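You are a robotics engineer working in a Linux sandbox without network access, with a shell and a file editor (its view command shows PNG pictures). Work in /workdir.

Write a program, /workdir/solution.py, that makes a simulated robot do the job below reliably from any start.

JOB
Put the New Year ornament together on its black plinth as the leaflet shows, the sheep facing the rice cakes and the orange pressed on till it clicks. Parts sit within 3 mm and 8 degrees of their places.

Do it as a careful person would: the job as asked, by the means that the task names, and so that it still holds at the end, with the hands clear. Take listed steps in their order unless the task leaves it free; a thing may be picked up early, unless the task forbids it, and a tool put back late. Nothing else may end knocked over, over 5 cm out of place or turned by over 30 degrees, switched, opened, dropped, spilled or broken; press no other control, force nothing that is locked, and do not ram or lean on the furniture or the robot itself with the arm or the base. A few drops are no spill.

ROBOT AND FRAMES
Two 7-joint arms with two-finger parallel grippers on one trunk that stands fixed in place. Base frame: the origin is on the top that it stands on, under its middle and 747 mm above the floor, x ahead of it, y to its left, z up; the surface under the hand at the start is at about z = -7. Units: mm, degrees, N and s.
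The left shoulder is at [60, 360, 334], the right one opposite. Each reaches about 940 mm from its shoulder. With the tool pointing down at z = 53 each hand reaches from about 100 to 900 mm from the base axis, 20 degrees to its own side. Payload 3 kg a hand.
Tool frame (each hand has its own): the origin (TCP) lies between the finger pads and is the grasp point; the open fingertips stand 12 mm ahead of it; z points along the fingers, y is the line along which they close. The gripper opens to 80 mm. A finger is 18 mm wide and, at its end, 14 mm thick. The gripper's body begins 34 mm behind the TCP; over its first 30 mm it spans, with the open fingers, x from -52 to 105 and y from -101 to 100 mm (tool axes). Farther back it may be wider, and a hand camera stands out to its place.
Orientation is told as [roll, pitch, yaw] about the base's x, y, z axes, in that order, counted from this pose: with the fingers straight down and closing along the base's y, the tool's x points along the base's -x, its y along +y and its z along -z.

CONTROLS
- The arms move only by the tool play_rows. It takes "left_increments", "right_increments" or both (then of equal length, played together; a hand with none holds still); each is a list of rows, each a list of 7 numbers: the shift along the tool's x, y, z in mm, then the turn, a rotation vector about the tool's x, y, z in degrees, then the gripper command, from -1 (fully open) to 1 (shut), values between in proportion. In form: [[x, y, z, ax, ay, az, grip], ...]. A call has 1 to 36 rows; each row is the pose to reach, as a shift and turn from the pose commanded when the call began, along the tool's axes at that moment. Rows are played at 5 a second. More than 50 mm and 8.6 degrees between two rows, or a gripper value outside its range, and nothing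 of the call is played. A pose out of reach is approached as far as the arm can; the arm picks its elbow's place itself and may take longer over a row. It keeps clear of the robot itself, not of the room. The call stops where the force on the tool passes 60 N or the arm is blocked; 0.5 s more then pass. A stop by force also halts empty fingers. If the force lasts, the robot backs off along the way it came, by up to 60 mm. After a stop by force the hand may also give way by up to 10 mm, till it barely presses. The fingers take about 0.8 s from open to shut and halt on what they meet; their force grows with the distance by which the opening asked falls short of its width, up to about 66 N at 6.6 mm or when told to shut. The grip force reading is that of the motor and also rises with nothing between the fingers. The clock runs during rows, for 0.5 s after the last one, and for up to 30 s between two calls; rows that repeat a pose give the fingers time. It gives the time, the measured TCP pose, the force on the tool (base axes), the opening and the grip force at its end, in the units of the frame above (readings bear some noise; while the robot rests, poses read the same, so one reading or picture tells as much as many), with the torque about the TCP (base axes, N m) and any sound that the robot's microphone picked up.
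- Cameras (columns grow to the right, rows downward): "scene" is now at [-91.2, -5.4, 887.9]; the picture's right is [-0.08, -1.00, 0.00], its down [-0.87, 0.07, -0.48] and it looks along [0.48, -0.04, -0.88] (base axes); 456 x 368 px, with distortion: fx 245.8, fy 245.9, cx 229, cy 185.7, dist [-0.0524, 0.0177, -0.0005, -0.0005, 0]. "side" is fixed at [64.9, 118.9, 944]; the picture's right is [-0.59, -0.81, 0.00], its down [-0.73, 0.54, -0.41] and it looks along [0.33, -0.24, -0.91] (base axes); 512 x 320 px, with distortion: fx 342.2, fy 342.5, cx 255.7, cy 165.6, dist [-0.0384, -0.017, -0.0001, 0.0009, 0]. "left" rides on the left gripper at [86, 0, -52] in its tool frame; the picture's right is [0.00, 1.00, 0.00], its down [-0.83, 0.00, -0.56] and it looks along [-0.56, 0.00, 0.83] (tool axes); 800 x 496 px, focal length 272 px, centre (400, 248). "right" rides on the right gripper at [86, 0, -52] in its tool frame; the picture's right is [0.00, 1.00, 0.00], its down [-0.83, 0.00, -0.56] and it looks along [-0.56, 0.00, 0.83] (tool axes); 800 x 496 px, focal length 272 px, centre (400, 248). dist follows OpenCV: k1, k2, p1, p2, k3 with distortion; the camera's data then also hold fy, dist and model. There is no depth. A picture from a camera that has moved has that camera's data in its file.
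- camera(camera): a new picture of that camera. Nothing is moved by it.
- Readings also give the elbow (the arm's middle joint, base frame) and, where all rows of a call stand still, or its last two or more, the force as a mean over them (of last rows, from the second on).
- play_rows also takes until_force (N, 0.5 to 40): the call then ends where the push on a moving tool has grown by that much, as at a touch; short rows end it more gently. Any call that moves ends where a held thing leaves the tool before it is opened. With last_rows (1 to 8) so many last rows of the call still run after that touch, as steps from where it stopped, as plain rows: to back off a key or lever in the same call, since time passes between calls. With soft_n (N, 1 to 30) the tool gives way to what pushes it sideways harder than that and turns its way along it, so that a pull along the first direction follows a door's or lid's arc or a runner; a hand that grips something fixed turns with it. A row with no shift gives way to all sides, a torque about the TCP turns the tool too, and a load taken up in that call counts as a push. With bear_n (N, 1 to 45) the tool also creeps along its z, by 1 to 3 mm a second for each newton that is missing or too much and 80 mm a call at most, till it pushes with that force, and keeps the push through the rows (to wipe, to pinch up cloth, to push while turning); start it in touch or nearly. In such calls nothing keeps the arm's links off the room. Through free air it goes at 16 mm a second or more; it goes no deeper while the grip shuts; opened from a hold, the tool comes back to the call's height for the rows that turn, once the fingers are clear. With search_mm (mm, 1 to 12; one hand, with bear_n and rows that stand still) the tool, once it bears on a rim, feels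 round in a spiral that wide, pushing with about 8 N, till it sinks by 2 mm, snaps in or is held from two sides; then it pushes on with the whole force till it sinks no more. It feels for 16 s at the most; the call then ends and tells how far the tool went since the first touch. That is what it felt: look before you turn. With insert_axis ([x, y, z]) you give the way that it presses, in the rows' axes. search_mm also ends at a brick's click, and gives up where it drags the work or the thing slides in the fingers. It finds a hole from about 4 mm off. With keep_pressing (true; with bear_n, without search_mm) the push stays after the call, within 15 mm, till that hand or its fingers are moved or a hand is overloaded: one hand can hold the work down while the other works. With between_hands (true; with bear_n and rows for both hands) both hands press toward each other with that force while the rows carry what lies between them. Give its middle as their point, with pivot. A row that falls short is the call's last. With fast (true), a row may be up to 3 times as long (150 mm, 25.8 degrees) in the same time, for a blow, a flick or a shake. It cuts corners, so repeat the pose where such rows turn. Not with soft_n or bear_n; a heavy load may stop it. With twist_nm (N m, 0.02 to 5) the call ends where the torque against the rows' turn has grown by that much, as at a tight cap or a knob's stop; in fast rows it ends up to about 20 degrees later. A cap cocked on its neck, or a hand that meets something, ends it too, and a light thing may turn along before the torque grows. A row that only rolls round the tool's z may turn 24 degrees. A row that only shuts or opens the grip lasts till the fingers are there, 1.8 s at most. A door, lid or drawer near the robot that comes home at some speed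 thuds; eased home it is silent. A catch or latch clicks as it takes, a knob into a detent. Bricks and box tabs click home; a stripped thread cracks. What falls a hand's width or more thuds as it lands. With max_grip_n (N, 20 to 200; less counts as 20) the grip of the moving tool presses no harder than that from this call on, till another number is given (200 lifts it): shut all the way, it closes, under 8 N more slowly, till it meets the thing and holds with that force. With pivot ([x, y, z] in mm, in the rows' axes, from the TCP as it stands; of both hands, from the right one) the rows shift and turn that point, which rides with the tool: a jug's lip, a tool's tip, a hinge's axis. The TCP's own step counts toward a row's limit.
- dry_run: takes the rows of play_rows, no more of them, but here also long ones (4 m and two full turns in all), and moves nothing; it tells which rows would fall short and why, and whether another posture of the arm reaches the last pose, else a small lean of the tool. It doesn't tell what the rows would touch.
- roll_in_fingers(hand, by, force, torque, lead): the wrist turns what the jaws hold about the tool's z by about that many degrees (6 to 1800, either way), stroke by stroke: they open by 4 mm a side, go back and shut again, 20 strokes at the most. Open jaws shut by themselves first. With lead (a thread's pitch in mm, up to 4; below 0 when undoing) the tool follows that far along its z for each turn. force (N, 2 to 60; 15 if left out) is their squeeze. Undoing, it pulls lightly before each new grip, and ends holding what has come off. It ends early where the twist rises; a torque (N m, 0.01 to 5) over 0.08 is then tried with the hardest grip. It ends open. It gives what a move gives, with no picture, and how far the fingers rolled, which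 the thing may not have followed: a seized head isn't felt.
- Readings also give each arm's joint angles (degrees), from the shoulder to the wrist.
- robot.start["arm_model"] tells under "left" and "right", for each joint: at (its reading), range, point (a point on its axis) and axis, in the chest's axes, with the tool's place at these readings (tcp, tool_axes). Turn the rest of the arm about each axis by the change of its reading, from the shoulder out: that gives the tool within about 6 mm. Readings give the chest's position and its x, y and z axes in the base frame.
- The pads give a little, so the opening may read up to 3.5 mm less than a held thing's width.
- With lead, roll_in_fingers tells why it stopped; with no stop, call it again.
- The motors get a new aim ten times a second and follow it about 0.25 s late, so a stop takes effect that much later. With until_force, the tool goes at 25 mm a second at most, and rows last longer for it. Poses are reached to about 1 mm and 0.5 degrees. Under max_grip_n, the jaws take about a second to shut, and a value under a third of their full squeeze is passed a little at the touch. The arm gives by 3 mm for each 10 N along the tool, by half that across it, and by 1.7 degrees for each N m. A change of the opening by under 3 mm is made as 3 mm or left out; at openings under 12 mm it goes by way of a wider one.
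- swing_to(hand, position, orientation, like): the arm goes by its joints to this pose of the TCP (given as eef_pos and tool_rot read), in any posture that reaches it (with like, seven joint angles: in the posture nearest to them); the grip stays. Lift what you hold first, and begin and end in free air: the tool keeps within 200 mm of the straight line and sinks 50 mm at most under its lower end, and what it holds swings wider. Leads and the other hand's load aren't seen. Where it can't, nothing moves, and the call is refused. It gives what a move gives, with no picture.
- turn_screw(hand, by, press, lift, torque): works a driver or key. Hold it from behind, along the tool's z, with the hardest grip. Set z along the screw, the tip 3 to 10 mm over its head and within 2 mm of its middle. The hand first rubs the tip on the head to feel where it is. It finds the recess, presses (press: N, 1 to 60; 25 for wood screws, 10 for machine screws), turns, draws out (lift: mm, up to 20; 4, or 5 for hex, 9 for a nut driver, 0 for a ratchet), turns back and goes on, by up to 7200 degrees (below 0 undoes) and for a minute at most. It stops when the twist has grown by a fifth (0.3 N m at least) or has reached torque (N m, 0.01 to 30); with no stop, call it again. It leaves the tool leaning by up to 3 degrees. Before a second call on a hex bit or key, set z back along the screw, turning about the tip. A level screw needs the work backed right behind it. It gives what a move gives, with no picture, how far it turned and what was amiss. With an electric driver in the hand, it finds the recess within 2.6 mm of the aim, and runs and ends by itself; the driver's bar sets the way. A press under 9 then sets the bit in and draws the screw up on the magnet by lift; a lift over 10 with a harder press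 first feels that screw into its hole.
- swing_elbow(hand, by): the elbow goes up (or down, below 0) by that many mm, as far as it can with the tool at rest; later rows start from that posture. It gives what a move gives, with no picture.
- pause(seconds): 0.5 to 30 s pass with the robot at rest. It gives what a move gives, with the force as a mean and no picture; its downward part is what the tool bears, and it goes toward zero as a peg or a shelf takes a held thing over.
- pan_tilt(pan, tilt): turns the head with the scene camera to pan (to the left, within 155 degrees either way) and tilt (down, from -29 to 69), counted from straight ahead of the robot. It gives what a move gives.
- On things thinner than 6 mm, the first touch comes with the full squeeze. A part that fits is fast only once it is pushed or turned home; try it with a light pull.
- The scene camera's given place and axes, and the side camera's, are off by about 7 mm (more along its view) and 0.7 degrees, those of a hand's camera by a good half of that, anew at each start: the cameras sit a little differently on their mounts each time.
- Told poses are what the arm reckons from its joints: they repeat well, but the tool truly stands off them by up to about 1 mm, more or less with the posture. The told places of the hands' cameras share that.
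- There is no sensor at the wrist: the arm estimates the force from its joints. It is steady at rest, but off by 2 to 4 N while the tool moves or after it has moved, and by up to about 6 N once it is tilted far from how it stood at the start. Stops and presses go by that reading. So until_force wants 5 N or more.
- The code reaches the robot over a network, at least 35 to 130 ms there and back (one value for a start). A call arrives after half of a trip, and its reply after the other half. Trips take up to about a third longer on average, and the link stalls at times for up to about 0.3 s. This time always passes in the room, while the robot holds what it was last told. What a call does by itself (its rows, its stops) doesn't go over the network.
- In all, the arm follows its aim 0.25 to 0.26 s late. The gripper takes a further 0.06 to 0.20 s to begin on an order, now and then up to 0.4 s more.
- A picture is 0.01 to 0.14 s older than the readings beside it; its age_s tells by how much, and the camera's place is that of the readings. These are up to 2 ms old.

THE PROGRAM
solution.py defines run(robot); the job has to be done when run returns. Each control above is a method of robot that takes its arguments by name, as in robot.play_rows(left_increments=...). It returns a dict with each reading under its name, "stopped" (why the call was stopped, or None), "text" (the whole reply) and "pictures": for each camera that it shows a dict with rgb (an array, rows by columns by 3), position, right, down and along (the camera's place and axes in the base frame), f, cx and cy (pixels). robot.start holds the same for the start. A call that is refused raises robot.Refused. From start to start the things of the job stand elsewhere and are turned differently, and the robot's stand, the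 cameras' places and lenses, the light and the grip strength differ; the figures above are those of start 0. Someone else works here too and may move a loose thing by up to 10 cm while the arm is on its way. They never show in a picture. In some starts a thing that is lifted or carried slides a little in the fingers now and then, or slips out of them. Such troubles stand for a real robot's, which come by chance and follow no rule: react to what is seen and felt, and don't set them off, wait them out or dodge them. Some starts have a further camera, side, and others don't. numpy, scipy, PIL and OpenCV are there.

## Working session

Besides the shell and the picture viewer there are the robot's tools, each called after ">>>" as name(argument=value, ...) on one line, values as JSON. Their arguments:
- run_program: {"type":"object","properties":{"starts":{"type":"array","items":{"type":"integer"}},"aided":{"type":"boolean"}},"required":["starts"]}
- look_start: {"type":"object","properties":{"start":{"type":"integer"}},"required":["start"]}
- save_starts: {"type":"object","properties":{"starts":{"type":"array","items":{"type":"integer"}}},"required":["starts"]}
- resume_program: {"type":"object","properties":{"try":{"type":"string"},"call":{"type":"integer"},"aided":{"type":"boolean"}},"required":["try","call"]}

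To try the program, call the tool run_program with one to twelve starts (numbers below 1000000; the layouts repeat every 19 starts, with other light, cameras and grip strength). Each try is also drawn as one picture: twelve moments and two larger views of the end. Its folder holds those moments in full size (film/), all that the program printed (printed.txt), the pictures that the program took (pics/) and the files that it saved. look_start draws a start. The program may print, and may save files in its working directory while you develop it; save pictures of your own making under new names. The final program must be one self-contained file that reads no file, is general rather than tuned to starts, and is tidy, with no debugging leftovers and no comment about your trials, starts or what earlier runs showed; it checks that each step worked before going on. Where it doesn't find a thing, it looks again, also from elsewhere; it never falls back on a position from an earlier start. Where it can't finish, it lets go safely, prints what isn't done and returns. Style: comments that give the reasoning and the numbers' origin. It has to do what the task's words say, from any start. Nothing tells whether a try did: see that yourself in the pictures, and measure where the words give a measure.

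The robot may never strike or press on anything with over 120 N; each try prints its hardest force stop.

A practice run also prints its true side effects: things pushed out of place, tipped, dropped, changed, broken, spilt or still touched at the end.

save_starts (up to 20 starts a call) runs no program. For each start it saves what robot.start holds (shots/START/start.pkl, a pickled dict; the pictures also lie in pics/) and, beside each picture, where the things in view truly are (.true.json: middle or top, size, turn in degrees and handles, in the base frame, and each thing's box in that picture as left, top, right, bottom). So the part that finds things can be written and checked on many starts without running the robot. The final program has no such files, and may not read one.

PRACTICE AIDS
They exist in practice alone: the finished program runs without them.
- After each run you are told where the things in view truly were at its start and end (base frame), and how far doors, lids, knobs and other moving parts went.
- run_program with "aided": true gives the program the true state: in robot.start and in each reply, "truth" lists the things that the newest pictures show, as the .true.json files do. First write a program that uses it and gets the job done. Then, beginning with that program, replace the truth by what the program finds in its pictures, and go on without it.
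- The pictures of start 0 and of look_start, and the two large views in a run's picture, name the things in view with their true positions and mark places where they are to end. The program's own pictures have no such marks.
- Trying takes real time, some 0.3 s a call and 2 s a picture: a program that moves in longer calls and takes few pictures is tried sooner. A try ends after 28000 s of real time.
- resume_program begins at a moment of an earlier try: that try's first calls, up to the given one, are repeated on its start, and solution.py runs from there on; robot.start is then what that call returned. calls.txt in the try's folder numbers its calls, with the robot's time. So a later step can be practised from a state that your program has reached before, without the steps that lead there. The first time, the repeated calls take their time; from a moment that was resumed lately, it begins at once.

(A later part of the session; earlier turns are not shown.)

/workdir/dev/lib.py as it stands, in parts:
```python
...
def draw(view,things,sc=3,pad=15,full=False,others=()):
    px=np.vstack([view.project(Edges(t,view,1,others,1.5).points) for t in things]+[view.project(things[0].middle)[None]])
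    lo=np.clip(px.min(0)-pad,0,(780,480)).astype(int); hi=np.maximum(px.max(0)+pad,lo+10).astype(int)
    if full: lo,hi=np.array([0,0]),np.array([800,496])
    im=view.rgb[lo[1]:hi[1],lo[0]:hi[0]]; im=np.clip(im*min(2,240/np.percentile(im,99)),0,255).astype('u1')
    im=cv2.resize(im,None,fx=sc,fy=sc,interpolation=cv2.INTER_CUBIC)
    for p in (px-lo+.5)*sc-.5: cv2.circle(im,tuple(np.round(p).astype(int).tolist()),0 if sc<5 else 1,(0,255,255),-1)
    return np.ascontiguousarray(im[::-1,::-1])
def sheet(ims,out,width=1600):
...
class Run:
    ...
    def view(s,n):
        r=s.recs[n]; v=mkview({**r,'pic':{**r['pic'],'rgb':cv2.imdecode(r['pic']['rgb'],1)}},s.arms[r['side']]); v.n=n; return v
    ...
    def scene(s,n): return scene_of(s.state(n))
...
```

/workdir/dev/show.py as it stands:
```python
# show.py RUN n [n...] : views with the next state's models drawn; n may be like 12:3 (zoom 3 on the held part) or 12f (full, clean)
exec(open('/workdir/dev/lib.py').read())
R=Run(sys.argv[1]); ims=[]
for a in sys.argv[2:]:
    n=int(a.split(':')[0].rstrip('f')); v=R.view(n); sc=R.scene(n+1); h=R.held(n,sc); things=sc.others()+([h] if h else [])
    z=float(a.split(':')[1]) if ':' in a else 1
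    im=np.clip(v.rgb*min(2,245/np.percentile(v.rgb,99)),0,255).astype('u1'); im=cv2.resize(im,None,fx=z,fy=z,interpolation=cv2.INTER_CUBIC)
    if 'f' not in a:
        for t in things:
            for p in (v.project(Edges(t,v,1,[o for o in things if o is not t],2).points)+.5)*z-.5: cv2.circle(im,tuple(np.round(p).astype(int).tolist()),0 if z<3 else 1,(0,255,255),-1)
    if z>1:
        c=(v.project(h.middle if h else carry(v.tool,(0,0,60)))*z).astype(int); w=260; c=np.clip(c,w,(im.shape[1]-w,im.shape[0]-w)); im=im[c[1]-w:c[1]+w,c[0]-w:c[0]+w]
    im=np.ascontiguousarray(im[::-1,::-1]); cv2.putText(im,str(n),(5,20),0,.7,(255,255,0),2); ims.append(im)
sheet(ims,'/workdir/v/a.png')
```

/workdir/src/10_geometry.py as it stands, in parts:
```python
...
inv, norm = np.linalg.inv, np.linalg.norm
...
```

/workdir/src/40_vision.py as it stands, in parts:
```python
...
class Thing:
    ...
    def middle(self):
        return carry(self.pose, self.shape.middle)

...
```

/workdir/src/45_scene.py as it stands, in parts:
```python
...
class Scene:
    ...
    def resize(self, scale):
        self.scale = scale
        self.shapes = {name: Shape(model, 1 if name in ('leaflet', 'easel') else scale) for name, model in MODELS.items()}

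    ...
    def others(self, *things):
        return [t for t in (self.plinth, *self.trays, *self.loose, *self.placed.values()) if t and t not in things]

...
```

```bash
cd /workdir; grep -v "look_at" runs/010_start3/trace.txt | cut -c1-220 | sed -n 16,75p
```

```text
  75   33    = find sheep map -> (0.18, sheep[ 329.2 -345.7    3.7   87.7  -19.6  -22.7]) 
  75   33    > search_table 0
 100   35      = recheck [6] -> () 
 100   40      = find sheep map -> (0.14, sheep[ 341.9 -360.3    9.3  115.5   11.  -122.1]) 
 100   40  < survey -> None scale 0.963 table -6.2 plinth[ 264.4  -60.4   -6.2   -0.    -0.  -150.2] sign tray[275.8 232.7  -7.9  -0.1  -0.3 -85.1] screen tray[ 318.6 -262.5   -7.4    0.2   -0.1  -85. ] sign[326.9 198.3 
 100   40  > do screen
 100   40    = pick (left, right) screen[ 383.1 -278.5   -0.7    0.2   -0.1  -85. ] -> Pick(right [ 14. -30.   0. 137.   0.  73.  99.] grip[ 0.  -0.  96.3 -0.  -0.   0.   0. ] w5.8) 
 100   40    > take screen[ 383.1 -278.5   -0.7    0.2   -0.1  -85. ] Pick(right [ 14. -30.   0. 137.   0.  73.  99.] grip[ 0.  -0.  96.3 -0.  -0.   0.   0. ] w5.8)
 106   40      = recheck (view24) -> () 
 107   40      settle screen (view25) 0.73 [ 0.36 -0.59  0.05 -0.18 -0.01  0.05]
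 109   40      play r 11 [ 0.5 -0.3 30.8  0.1 -0.2  0.3  0.5] {'until_force': 8.0} | pos [382.9, -279.1, 95.1] F [-0.3, -0.8, 1.2] gap 19.8 0.0 |  
 109   40      = feel [ 382.6 -279.    95.6  -85.     0.     0.    -0. ] -> 0.65 
 110   40      play r 2 [ 0. -0.  0. -0. -0.  0.  1.] {} | pos [382.2, -278.9, 95.1] F [0.7, -1.1, 1.5] gap 5.8 37.2 |  
 112   40        fit watch_held screen 1 0.37 [-0.1  0.2  0.   0.2 -0.1  0.1]
 112   40        fit watch_held screen 20 0.37 [-1.   0.1  2.6  0.2  1.2  0.4]
 112   40      = watch_held right view26 -> 0.37 [-0.16 -0.25 95.76  0.14  0.17 -0.1   0.  ]
 112   40    > insert right screen
 113   40      dry right hand would fall short: row 13, 14, 15, 16, 17, 18, 19, 20, 21 (row 13: the arm would meet the robot's body; short by 4.0 mm and 128.0 degrees; another posture of the arm reaches the last pose)
 113   40      = bring right ((0, [ 290.2 -105.5   13.    29.8    0.     0.     0. ])) -> None 
 113   40      > put_down right [ 290.2 -105.5   13.    29.8    0.     0.     0. ]
 117   41        = recheck (view27) -> () 
 118   41        = bring right ((0, [ 382.5 -276.2   -1.4  100.8  -24.6  178.1    0. ])) -> [ 382.5 -276.2   -1.4  100.8  -24.6  178.1    0. ] 
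 119   41          fit watch_held screen 1 0.35 [0.  0.3 0.2 0.3 0.3 0.4]
 119   41          fit watch_held screen 20 0.41 [-0.3 -0.1 12.6  1.   9.7  0.8]
 119   41        = watch_held right view28 -> 0.41 [ -2.6   -0.18 108.08   0.82   1.03  -9.9    0.  ]
 122   41        > lower right [ 381.8 -273.7  106.7  -84.2   -9.7   -2.1    0. ] 17.33 4
 123   41          play r 12 [ 3.7 -0.5 22.7 -0.2  0.2 -0.1  1. ] {'until_force': 8.0} | pos [382.2, -273.4, 118.8] F [-0.3, -0.3, 0.5] gap 5.8 37.1 | the force on the tool changed by as much as w 
 123   41          = feel [ 381.8 -273.7  103.7  -84.2   -9.7   -2.1    0. ] -> 15.11 
 124   41          play r 8 [ 2.6 -0.2 14.9  0.  -0.  -0.   1. ] {'until_force': 18} | pos [382.2, -273.3, 118.7] F [0.2, -0.5, 1.5] gap 5.8 36.9 | the force on the tool changed by as much as w 
 124   41          = feel [ 382.2 -273.4  103.7  -84.3   -9.9   -1.9    0. ] 18 -> 15.00 
 124   41        < lower -> True 
 125   41        play r 2 [ 0.   0.   0.   0.  -0.  -0.   0.6] {} | pos [382.1, -273.3, 118.6] F [0.3, -0.1, -0.2] gap 16.7 0.1 |  
 126   41    = pick (left, right) screen[ 382.5 -276.2   -1.4    0.2   -0.1  -85. ] -> Pick(right [ 15. -30.   0. 137.   0.  73. -80.] grip[ -0.    0.   96.3 180.    0.   -0.    0. ] w5.8) 
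 126   41    > take screen[ 382.5 -276.2   -1.4    0.2   -0.1  -85. ] Pick(right [ 15. -30.   0. 137.   0.  73. -80.] grip[ -0.    0.   96.3 180.    0.   -0.    0. ] w5.8)
 131   41      = recheck (view29) -> (bamboo[ 299.4 -314.1   -0.7   -0.1    0.   165.9], screen[ 382.5 -276.2   -1.4    0.2   -0.1  -85. ]) 
 131   41      ! take the bamboo has been moved
 131   41    > look_round
 141   42      = recheck (view30, view31, view32) -> () 
 141   42      settle screen (view30, view31, view32) 0.23 [ 0.79  0.78 -0.36 -0.16 -0.    0.05]
 141   43      = find screen map -> (0.15, screen[ 378.6 -281.5   -4.4   66.2  -60.1  -69.1]) 
 141   45      = find bamboo map -> (0.41, bamboo[ 282.3 -315.3   14.7  121.2   23.7 -123.5]) 
 141   46      = find sheep map -> (0.45, sheep[ 319.9 -366.4   -6.2    0.     0.1   -1.3]) 
 141   46      settle screen (view30, view31, view32) 0.23 [ 0.79  0.78 -0.36 -0.16 -0.    0.05]
 141   48      = find screen map -> (0.10, screen[ 406.2 -241.2   -0.4   -0.    -0.1   95. ]) 
 141   48    > search_table 2
 165   49      = recheck (view33, view34, view35, view36, view37) -> () 
 165   49      settle screen (view33, view34, view35, view36, view37) 0.04 [-0.18 -0.31 -0.03 -0.02 -0.02  0.78]
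 165   53      = find screen map -> (0.11, screen[ 427.6 -581.3   -6.2   -0.     0.  -174.9]) 
 165   53    > search_table 3
 196   54      = recheck [8] -> () 
 196   54      settle screen [8] 0.08 [ 0.19  0.62 -0.05  0.47 -0.   -0.64]
 196   58      = find screen map -> (0.14, screen[ 342.1 -245.3    3.9   90.8    6.5    5.2]) 
 196   58    > search_table 4
 217   59      = recheck (view46, view47, view48, view49) -> () 
 217   59      settle screen (view46, view47, view48, view49) 0.03 [-0.09 -0.29 -0.01 -0.07 -0.01  1.01]
 217   62      = find screen map -> (0.18, screen[ 274.7 -313.6    4.5   69.7   74.5   75.6]) 
 217   62    > search_table 5
 238   63      = recheck (view50, view51, view52, view53) -> () 
 238   63      settle screen (view50, view51, view52, view53) 0.04 [ 0.21  0.02  0.   -0.07 -0.    0.93]
 238   66      = find screen map -> (0.12, screen[ 213.  -223.5   -6.3   -0.1   -0.   -90. ]) 
```

View /workdir/runs/010_start3/film.png

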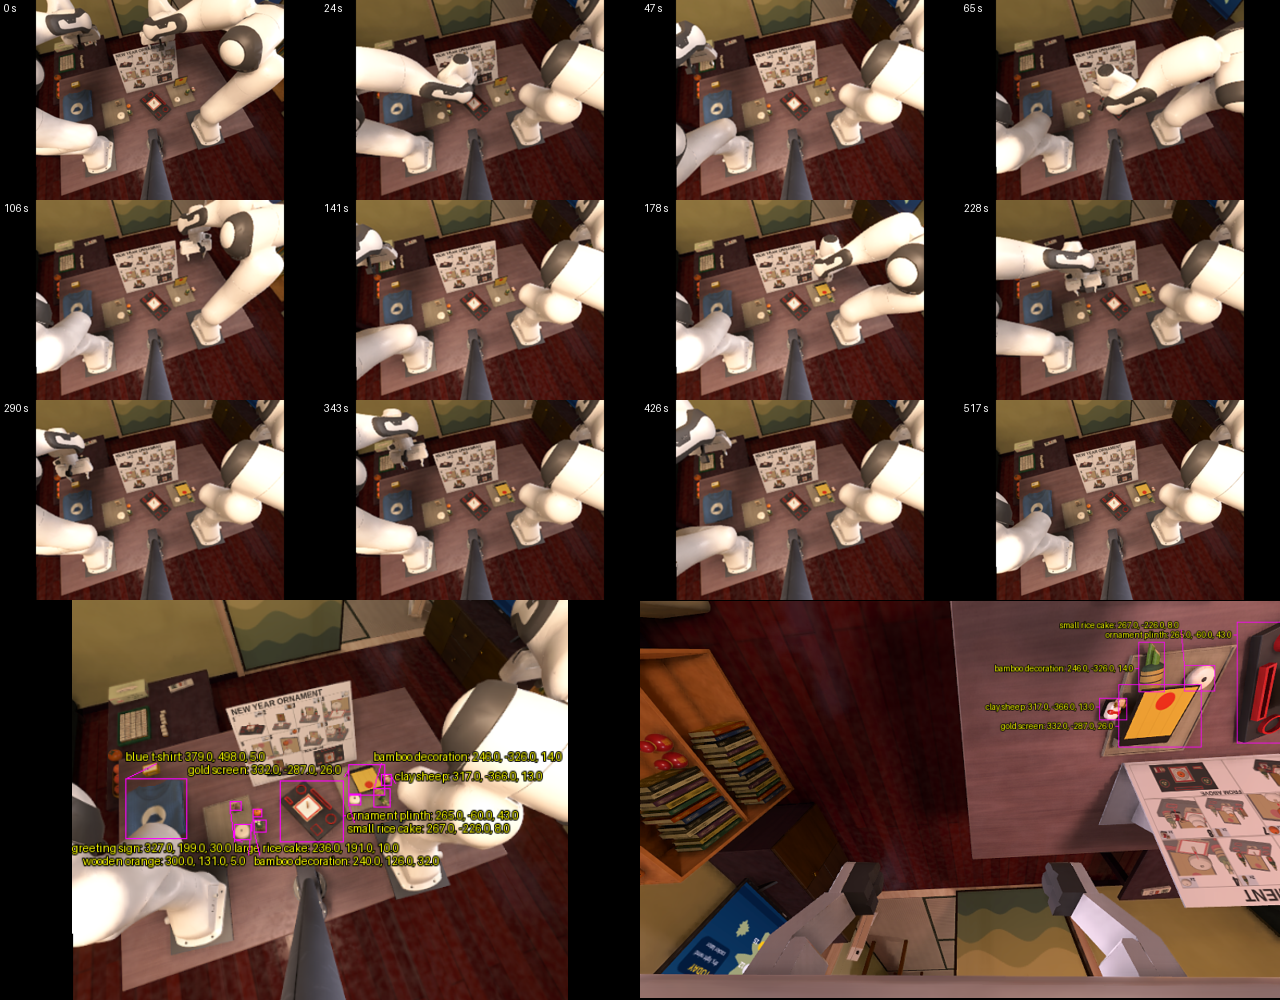

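```bash
cd /workdir && export OMP_NUM_THREADS=1 OPENBLAS_NUM_THREADS=1; grep -E "fit |> do|until_force|search_mm|'gap|recheck.*\[|!|dry" runs/010_start0/trace.txt | grep -v "= feel" | cut -c1-200 | sed 's/  */ /g' | awk '/watch_held.* 1 /{p=$0;next} /watch_held.* 20 /{print p, "||", $7,$8,$9,$10,$11,$12,$13,$14;next} {print}' | cut -c1-170; grep "look_at.*None" runs/010_start3/trace.txt | head -8 | cut -c1-120; python3 dev/show.py 010_start3 26 26f 28 28f
```

```text
 75 34 > do screen
 83 35 play r 10 [-0.6 0.6 30. 0.2 -0.2 0. 0.5] {'until_force': 8.0} | pos [472.0, -354.8, 91.3] F [-1.1, 0.4, 3.6] gap 19.8 0.2 | 
 86 35 fit watch_held screen 1 0.54 [-0.1 0. -0.2 -0.1 0.2 -0.1] || 0.55 [ 0.2 0. -0.7 -0.2 -0. -0.1]
 92 35 fit watch_held screen 1 0.57 [-0.1 -0.2 -0.4 -0.2 -0.4 0. ] || 0.57 [-0. -0.2 -0.7 -0.2 -0.2 0. ]
 94 36 fit watch_held screen 1 0.58 [-0. 0.1 -0.3 -0.2 -0.3 -0. ] || 0.58 [ 0.2 0.1 -0.5 -0.2 -0.1 -0.
 98 37 play r 9 [-0. 0.2 16.7 0.1 0.4 -0.1 1. ] {'until_force': 8.0} | pos [346.3, -46.6, 104.6] F [-0.2, -1.1, 0.8] gap 5.6 66.0 | the force on the tool changed by as mu
 101 37 fit sits screen 3 0.48 [-0. -0.3 0. -2.2 0. 0. ]
 101 37 > do bamboo
 112 43 play l 10 [-0.4 -0.6 29.7 0.1 -0.4 -0.1 0.2] {'until_force': 8.0} | pos [381.7, 53.4, 45.6] F [3.0, -1.4, 0.6] gap 32.2 0.1 | 
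 115 43 fit watch_held bamboo 1 0.67 [ 0. -0.3 -0.1 0.7 -0.2 0.1] || 0.67 [ 0.5 -0.2 -0.3 0.9 -0.8 -0.1]
 121 44 fit watch_held bamboo 1 0.64 [-0.1 -0.5 0. 0.9 -0.4 0.2] || 0.65 [ 0.2 -0.4 -0.1 1.2 -0.9 -0.1]
 125 45 fit watch_held bamboo 1 0.64 [ 0. -0.2 -0. 0.9 -0.3 0.2] || 0.66 [ 0.7 -0.2 -0.5 1.1 -1. -0.
 129 47 play l 7 [-0.2 -0.4 13.1 0.3 -0.1 0.3 1. ] {'until_force': 8.0} | pos [273.3, -83.7, 65.6] F [4.2, 1.6, 0.8] gap 16.7 65.8 | the force on the tool changed by as m
 132 47 fit sits bamboo 1 0.69 [-0.1 0.1 -0.2 0. 0.3 1.6]
 132 47 > do bamboo
 143 48 play r 10 [-0.2 0.6 29.2 -0.3 0. 0.2 0.2] {'until_force': 8.0} | pos [518.1, -329.2, 47.6] F [-0.2, 0.2, 1.9] gap 32.5 0.0 | 
 146 48 fit watch_held bamboo 1 0.62 [-0.1 -0.1 -0.2 -0.5 0.2 -0.8] || 0.65 [-0.6 -0.1 0.1 -0.7 0.7 -0.8] 
 152 49 fit watch_held bamboo 1 0.65 [-0.4 0.1 -0.5 -0.6 0.1 -1.1] || 0.67 [-0.3 -0.1 -0.6 -0.9 0.2 -0.9] 
 156 50 fit watch_held bamboo 1 0.65 [-0.3 0.2 -0.3 -0.7 -0. -1.1] || 0.68 [-0.3 0.1 -0.4 -1. 0.1 -1.1] 
 160 51 play r 8 [-3.7 0.3 13.7 0.3 -0. 0.1 1. ] {'until_force': 8.0} | pos [426.8, -65.4, 66.5] F [0.6, -0.5, 2.4] gap 16.7 66.0 | the force on the tool changed by as mu
 163 52 fit sits bamboo 1 0.61 [ 0.1 -0.2 0.1 -0.5 -0.3 -1.8]
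 163 52 > do large cake
 173 68 play r 11 [-0.1 -0.2 30.5 -0.1 -0.1 -0.2 -0.7] {'until_force': 8.0} | pos [292.6, 101.8, 16.2] F [-1.7, -0.4, 1.4] gap 66.7 0.0 | 
 176 68 fit watch_held large cake 1 0.31 [-0. -0. -0.1 -0.2 -0.9 0.3] || 20 0.36 [-0.9 -0.2 0.5 -0.5 -2.2 0.5]
 182 69 fit watch_held large cake 1 0.53 [ 0.2 0.4 0. -0.3 -1. 0.2] || 20 0.56 [-0.2 0.3 0.3 -0.1 -2.2 -0.
 186 69 fit watch_held large cake 1 0.57 [ 0. 0. 0.1 -0.1 -1.2 0.1] || 20 0.60 [-0.4 0. 0.4 -0.1 -2.3 0.2]
 189 70 play r 27 [12.7 -0. 52.5 0.2 0.1 0.2 1. ] {'until_force': 8.0} | pos [354.0, -111.8, 59.5] F [-0.5, 0.8, 1.6] gap 51.1 65.8 | the force on the tool changed by as 
 192 70 fit sits large cake 1 0.80 [ 0. 0. -0.3 0.6 0.1 0.4]
 192 70 > do small cake
 203 74 play l 11 [-0.1 0.2 30.7 0.2 0.4 -0.1 -0.4] {'until_force': 8.0} | pos [355.2, -310.4, 13.7] F [2.0, 1.5, 6.6] gap 55.8 0.5 | 
 206 74 fit watch_held small cake 1 0.47 [ 0.2 -0.2 -0.4 -0.2 -1. 0. ] || 20 0.50 [ 0.5 -0.3 -0.4 -0.4 -1.4
 212 75 fit watch_held small cake 1 0.48 [ 0.4 -0.1 0. -0.2 -1.1 -0. ] || 20 0.48 [ 0.5 -0.2 0. -0.5 -1.5
 216 75 fit watch_held small cake 1 0.44 [ 0.1 -0.1 -0.2 -0.3 -1. -0. ] || 20 0.44 [ 0.3 -0.1 -0.3 -0.5 -1.3
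 220 76 play l 17 [-1.4 -0.6 33. 0.1 0. 0.1 1. ] {'until_force': 8.0} | pos [353.9, -108.1, 78.9] F [2.1, -0.5, 2.5] gap 39.7 66.1 | the force on the tool changed by as m
 223 76 fit sits small cake 1 0.47 [ 0. 0. -0.5 0.4 0.1 1. ]
 223 76 > do orange
 234 77 play r 10 [ 0.5 -0.6 29.8 -0.1 0.1 0.1 -0.1] {'until_force': 8.0} | pos [253.5, 239.9, 7.7] F [-0.2, 0.8, 2.1] gap 42.2 0.2 | 
 237 77 fit watch_held orange 1 0.43 [-0.6 -0. 0.4 0. -0.4 -0. ] || 0.51 [-1.5 -0. 1.1 0. -3.6 0.2] 
 243 79 fit watch_held orange 1 0.36 [ 0.4 0.2 -0.4 -0. -0.4 -0. ] || 0.40 [ 0.9 0.1 -0.7 -0.2 -1.7 -0.1]
 247 79 fit watch_held orange 1 0.43 [ 0.4 0. -0.3 0. -0.6 0. ] || 0.47 [ 0.7 0. -0.5 -0.1 -1.9 -0.1]
 251 80 play r 7 [-0.7 -0. 13.6 0. 0.1 0. 1. ] {'until_force': 8.0} | pos [353.8, -109.6, 105.8] F [-0.6, 0.0, 1.9] gap 26.0 66.1 | the force on the tool changed by as mu
 252 80 play r 2 [ 0. 0. 0. 0. 0. -0. 1.] {'bear_n': 10, 'search_mm': 3} | pos [354.2, -108.5, 98.1] F [-0.6, -0.4, 5.1] gap 26.0 65.9 | it sank and bears again, or is he
 253 80 play r 11 [-1.3 0.1 20. 0. 0. -0. 1. ] {'until_force': 22} | pos [353.9, -109.1, 96.7] F [-0.6, -0.2, 1.7] gap 26.0 66.1 | the force on the tool changed by as muc
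 256 80 fit sits orange 1 0.56 [-0.1 0.7 -0.3 1. -0. -0.1]
 256 80 > do sign
 267 81 play l 11 [-0.4 -0.6 30.2 0. 0.1 0.1 0.5] {'until_force': 8.0} | pos [382.5, 119.2, 51.0] F [2.2, -1.2, 1.6] gap 19.8 0.0 | 
 270 82 fit watch_held sign 1 0.70 [ 0.3 -0.4 -0.1 -0.1 -0.2 0. ] || 0.71 [ 0.8 -0.4 -0.4 -0.1 -0.7 0.
 276 82 fit watch_held sign 1 0.85 [ 0.2 0.2 -0.2 0.1 -0.2 0.6] || 0.87 [ 0.5 0.2 -0.3 0.1 -0.4 0.6]
 280 83 fit watch_held sign 1 0.82 [ 0.4 -0.3 -0.2 -0.2 -0.1 -0.1] || 0.85 [ 0.8 -0.4 -0.5 0. -0.3 0.4]
 284 84 play l 8 [ 3.6 -0.1 15.2 0.2 0.2 0.1 1. ] {'until_force': 8.0} | pos [285.1, -145.1, 75.1] F [2.5, 1.1, 1.5] gap 5.6 66.0 | the force on the tool changed by as mu
 285 84 play l 2 [ 0. 0. 0. -0. 0. 0. 1.] {'bear_n': 10, 'search_mm': 3} | pos [285.6, -147.8, 63.9] F [7.1, 2.4, 10.1] gap 5.6 65.3 | ['the left tool went since the firs
 288 84 fit sits sign 3 0.83 [-0. 0.3 -0.3 0.2 0. 0.2]
 288 84 > do sheep
 299 94 play r 11 [-0.5 0.1 30.2 0. 0. -0.3 0.1] {'until_force': 8.0} | pos [452.5, -218.0, 22.3] F [-1.3, 0.6, 2.9] gap 34.1 0.0 | 
 302 94 fit watch_held sheep 1 0.46 [ 0.2 -0. -0.2 0.3 0. 0.1] || 0.48 [ 1.1 0.1 -0.9 0.2 -0.5 -0.2]
 308 95 fit watch_held sheep 1 0.46 [ 0.6 -0.1 -0.1 -0.1 0.1 -0.1] || 0.47 [ 1.2 -0.1 -0.6 -0.3 -0.1 -0.2]
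 312 96 fit watch_held sheep 1 0.43 [-0. -0.1 -0.5 -0. 0.2 0.1] || 0.44 [ 0.4 -0. -0.9 -0.1 0. -0.1]
 316 96 play r 6 [-3.4 -2.7 10.8 0.1 0.3 -0.2 1. ] {'until_force': 8.0} | pos [437.0, -133.8, 42.4] F [-1.4, -1.8, 4.1] gap 19.8 66.1 | the force on the tool changed by a
 319 97 fit sits sheep 1 0.60 [ 0.3 -0. 0.4 -0. 0.4 0. ]
 329 97 fit sits screen 3 0.63 [-0.1 -0.1 -0.3 -0. 0. 0. ]
 329 97 fit sits bamboo 1 0.55 [-0. -0.1 0.2 0.1 -0. 2. ]
 329 98 fit sits bamboo 1 0.49 [-0.2 0.1 0.7 0.3 0.1 -0.2]
 329 98 fit sits sign 3 0.75 [-0.1 -0.1 0.3 0.2 0.3 -0.6]
 329 98 fit sits sheep 1 0.57 [ 0.3 -0.1 -0.1 -0.5 0.7 0.2]
  83   34      = look_at right (440, -180) -> None 
  97   34      = look_at left (440, 180) -> None 
 146   48      = look_at right (450, -80) -> None 
 147   48      = look_at right (490, -260) -> None 
 158   49      = look_at left (450, 80) -> None 
 201   58      = look_at right (425, 0) -> None 
 202   58      = look_at right (465, -180) -> None 
 213   59      = look_at left (425, 0) -> None 
```

View /workdir/v/a.png

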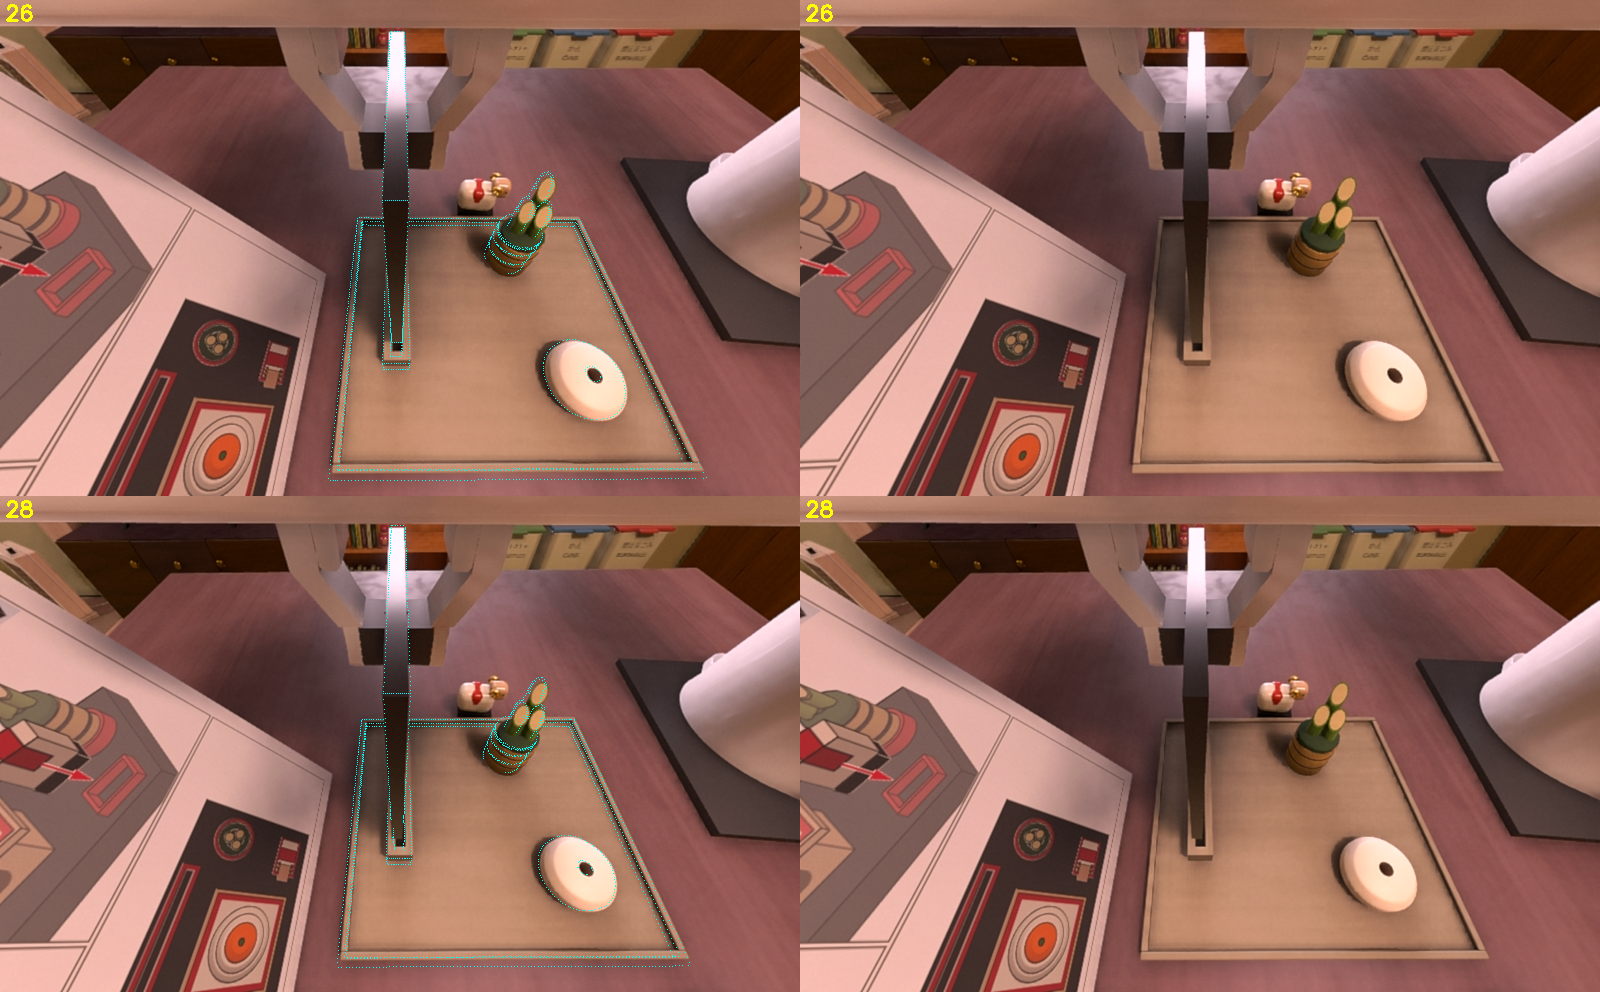

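```bash
cd /workdir && export OMP_NUM_THREADS=1 OPENBLAS_NUM_THREADS=1; head -16 runs/010_start3/trace.txt | cut -c1-170 | grep -v look_at; grep -E "calibrate|find " runs/010_start3/trace.txt | head -22 | cut -c1-170; cat > /tmp/z.py <<'E'
exec(open('/workdir/dev/lib.py').read())
R=Run('010_start3'); ims=[]
for n in (26,27,28):
    v=R.view(n); im=np.clip(v.rgb*1.6,0,255).astype('u1')[::-1,::-1][20:370,360:435]; ims.append(cv2.resize(im,None,fx=3,fy=3,interpolation=cv2.INTER_CUBIC))
sc=R.scene(24)
for n in (16,17):
    v=R.view(n); ims.append(draw(v,[t for t in sc.others() if norm(t.middle[:2]-(320,-290))<130],2,pad=40)[:520,:900])
H=1050; right=np.zeros((H,900,3),'u1'); y=0
for i in ims[3:]: right[y:y+i.shape[0],:i.shape[1]]=i; y+=525
sheet(ims[:3]+[right],'v/a.png')
E
python3 /tmp/z.py
```

```text
   0    0  > survey
  11    1    = find leaflet map -> (0.90, leaflet[522.7 -66.9  -9.    0.3  -0.  -86.3]) 
  11    1    > calibrate left (view0, view1)
  11    5      = find plinth map -> (0.44, plinth[ 269.4  -54.6   -6.2    0.3   -0.1 -150.3]) 
  28    7    < calibrate -> ([6], plinth[ 265.1  -60.3   -5.7    0.2   -0.1 -150.4]) [-1.04 -1.59 -3.31  0.11 -0.38 -0.07]
  11    1    = find leaflet map -> (0.90, leaflet[522.7 -66.9  -9.    0.3  -0.  -86.3]) 
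  11    1    > calibrate left (view0, view1)
  11    5      = find plinth map -> (0.44, plinth[ 269.4  -54.6   -6.2    0.3   -0.1 -150.3]) 
  28    7    < calibrate -> ([6], plinth[ 265.1  -60.3   -5.7    0.2   -0.1 -150.4]) [-1.04 -1.59 -3.31  0.11 -0.38 -0.07]
  47    8    > calibrate right (view9, view10)
  47   12      = find plinth map -> (0.31, plinth[ 266.3  -56.2   -5.8    0.2    0.  -150.8]) 
  64   14    < calibrate -> ([6], plinth[ 264.4  -60.4   -6.8    0.1   -0.  -150.2]) [ 0.1   0.51 -6.71 -0.12 -0.54 -0.2 ]
  75   17    = find tray map -> (0.61, tray[276.2 232.6  -7.5  -0.2   0.1  94.7]) 
  75   20    = find tray map -> (0.51, tray[ 318.8 -262.7   -7.1   -0.    -0.2   94.7]) 
  75   25    = find bamboo map -> (0.54, bamboo[240.1 125.3  -6.1  -0.    0.1  -5.7]) 
  75   28    = find bamboo map -> (0.33, bamboo[ 299.4 -314.1   -0.7   -0.1    0.   165.9]) 
  75   29    = find large cake map -> (0.70, large cake[236.1 190.5  -0.5  -0.1  -0.2   1. ]) 
  75   29    = find small cake map -> (0.77, small cake[ 267.5 -226.9    0.2    0.    -0.     2.8]) 
  75   30    = find orange map -> (0.65, orange[299.7 130.3  -6.1  -0.1   0.    6.3]) 
  75   33    = find sheep map -> (0.18, sheep[ 329.2 -345.7    3.7   87.7  -19.6  -22.7]) 
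 100   40      = find sheep map -> (0.14, sheep[ 341.9 -360.3    9.3  115.5   11.  -122.1]) 
 141   43      = find screen map -> (0.15, screen[ 378.6 -281.5   -4.4   66.2  -60.1  -69.1]) 
 141   45      = find bamboo map -> (0.41, bamboo[ 282.3 -315.3   14.7  121.2   23.7 -123.5]) 
 141   46      = find sheep map -> (0.45, sheep[ 319.9 -366.4   -6.2    0.     0.1   -1.3]) 
 141   48      = find screen map -> (0.10, screen[ 406.2 -241.2   -0.4   -0.    -0.1   95. ]) 
 165   53      = find screen map -> (0.11, screen[ 427.6 -581.3   -6.2   -0.     0.  -174.9]) 
 196   58      = find screen map -> (0.14, screen[ 342.1 -245.3    3.9   90.8    6.5    5.2]) 
```

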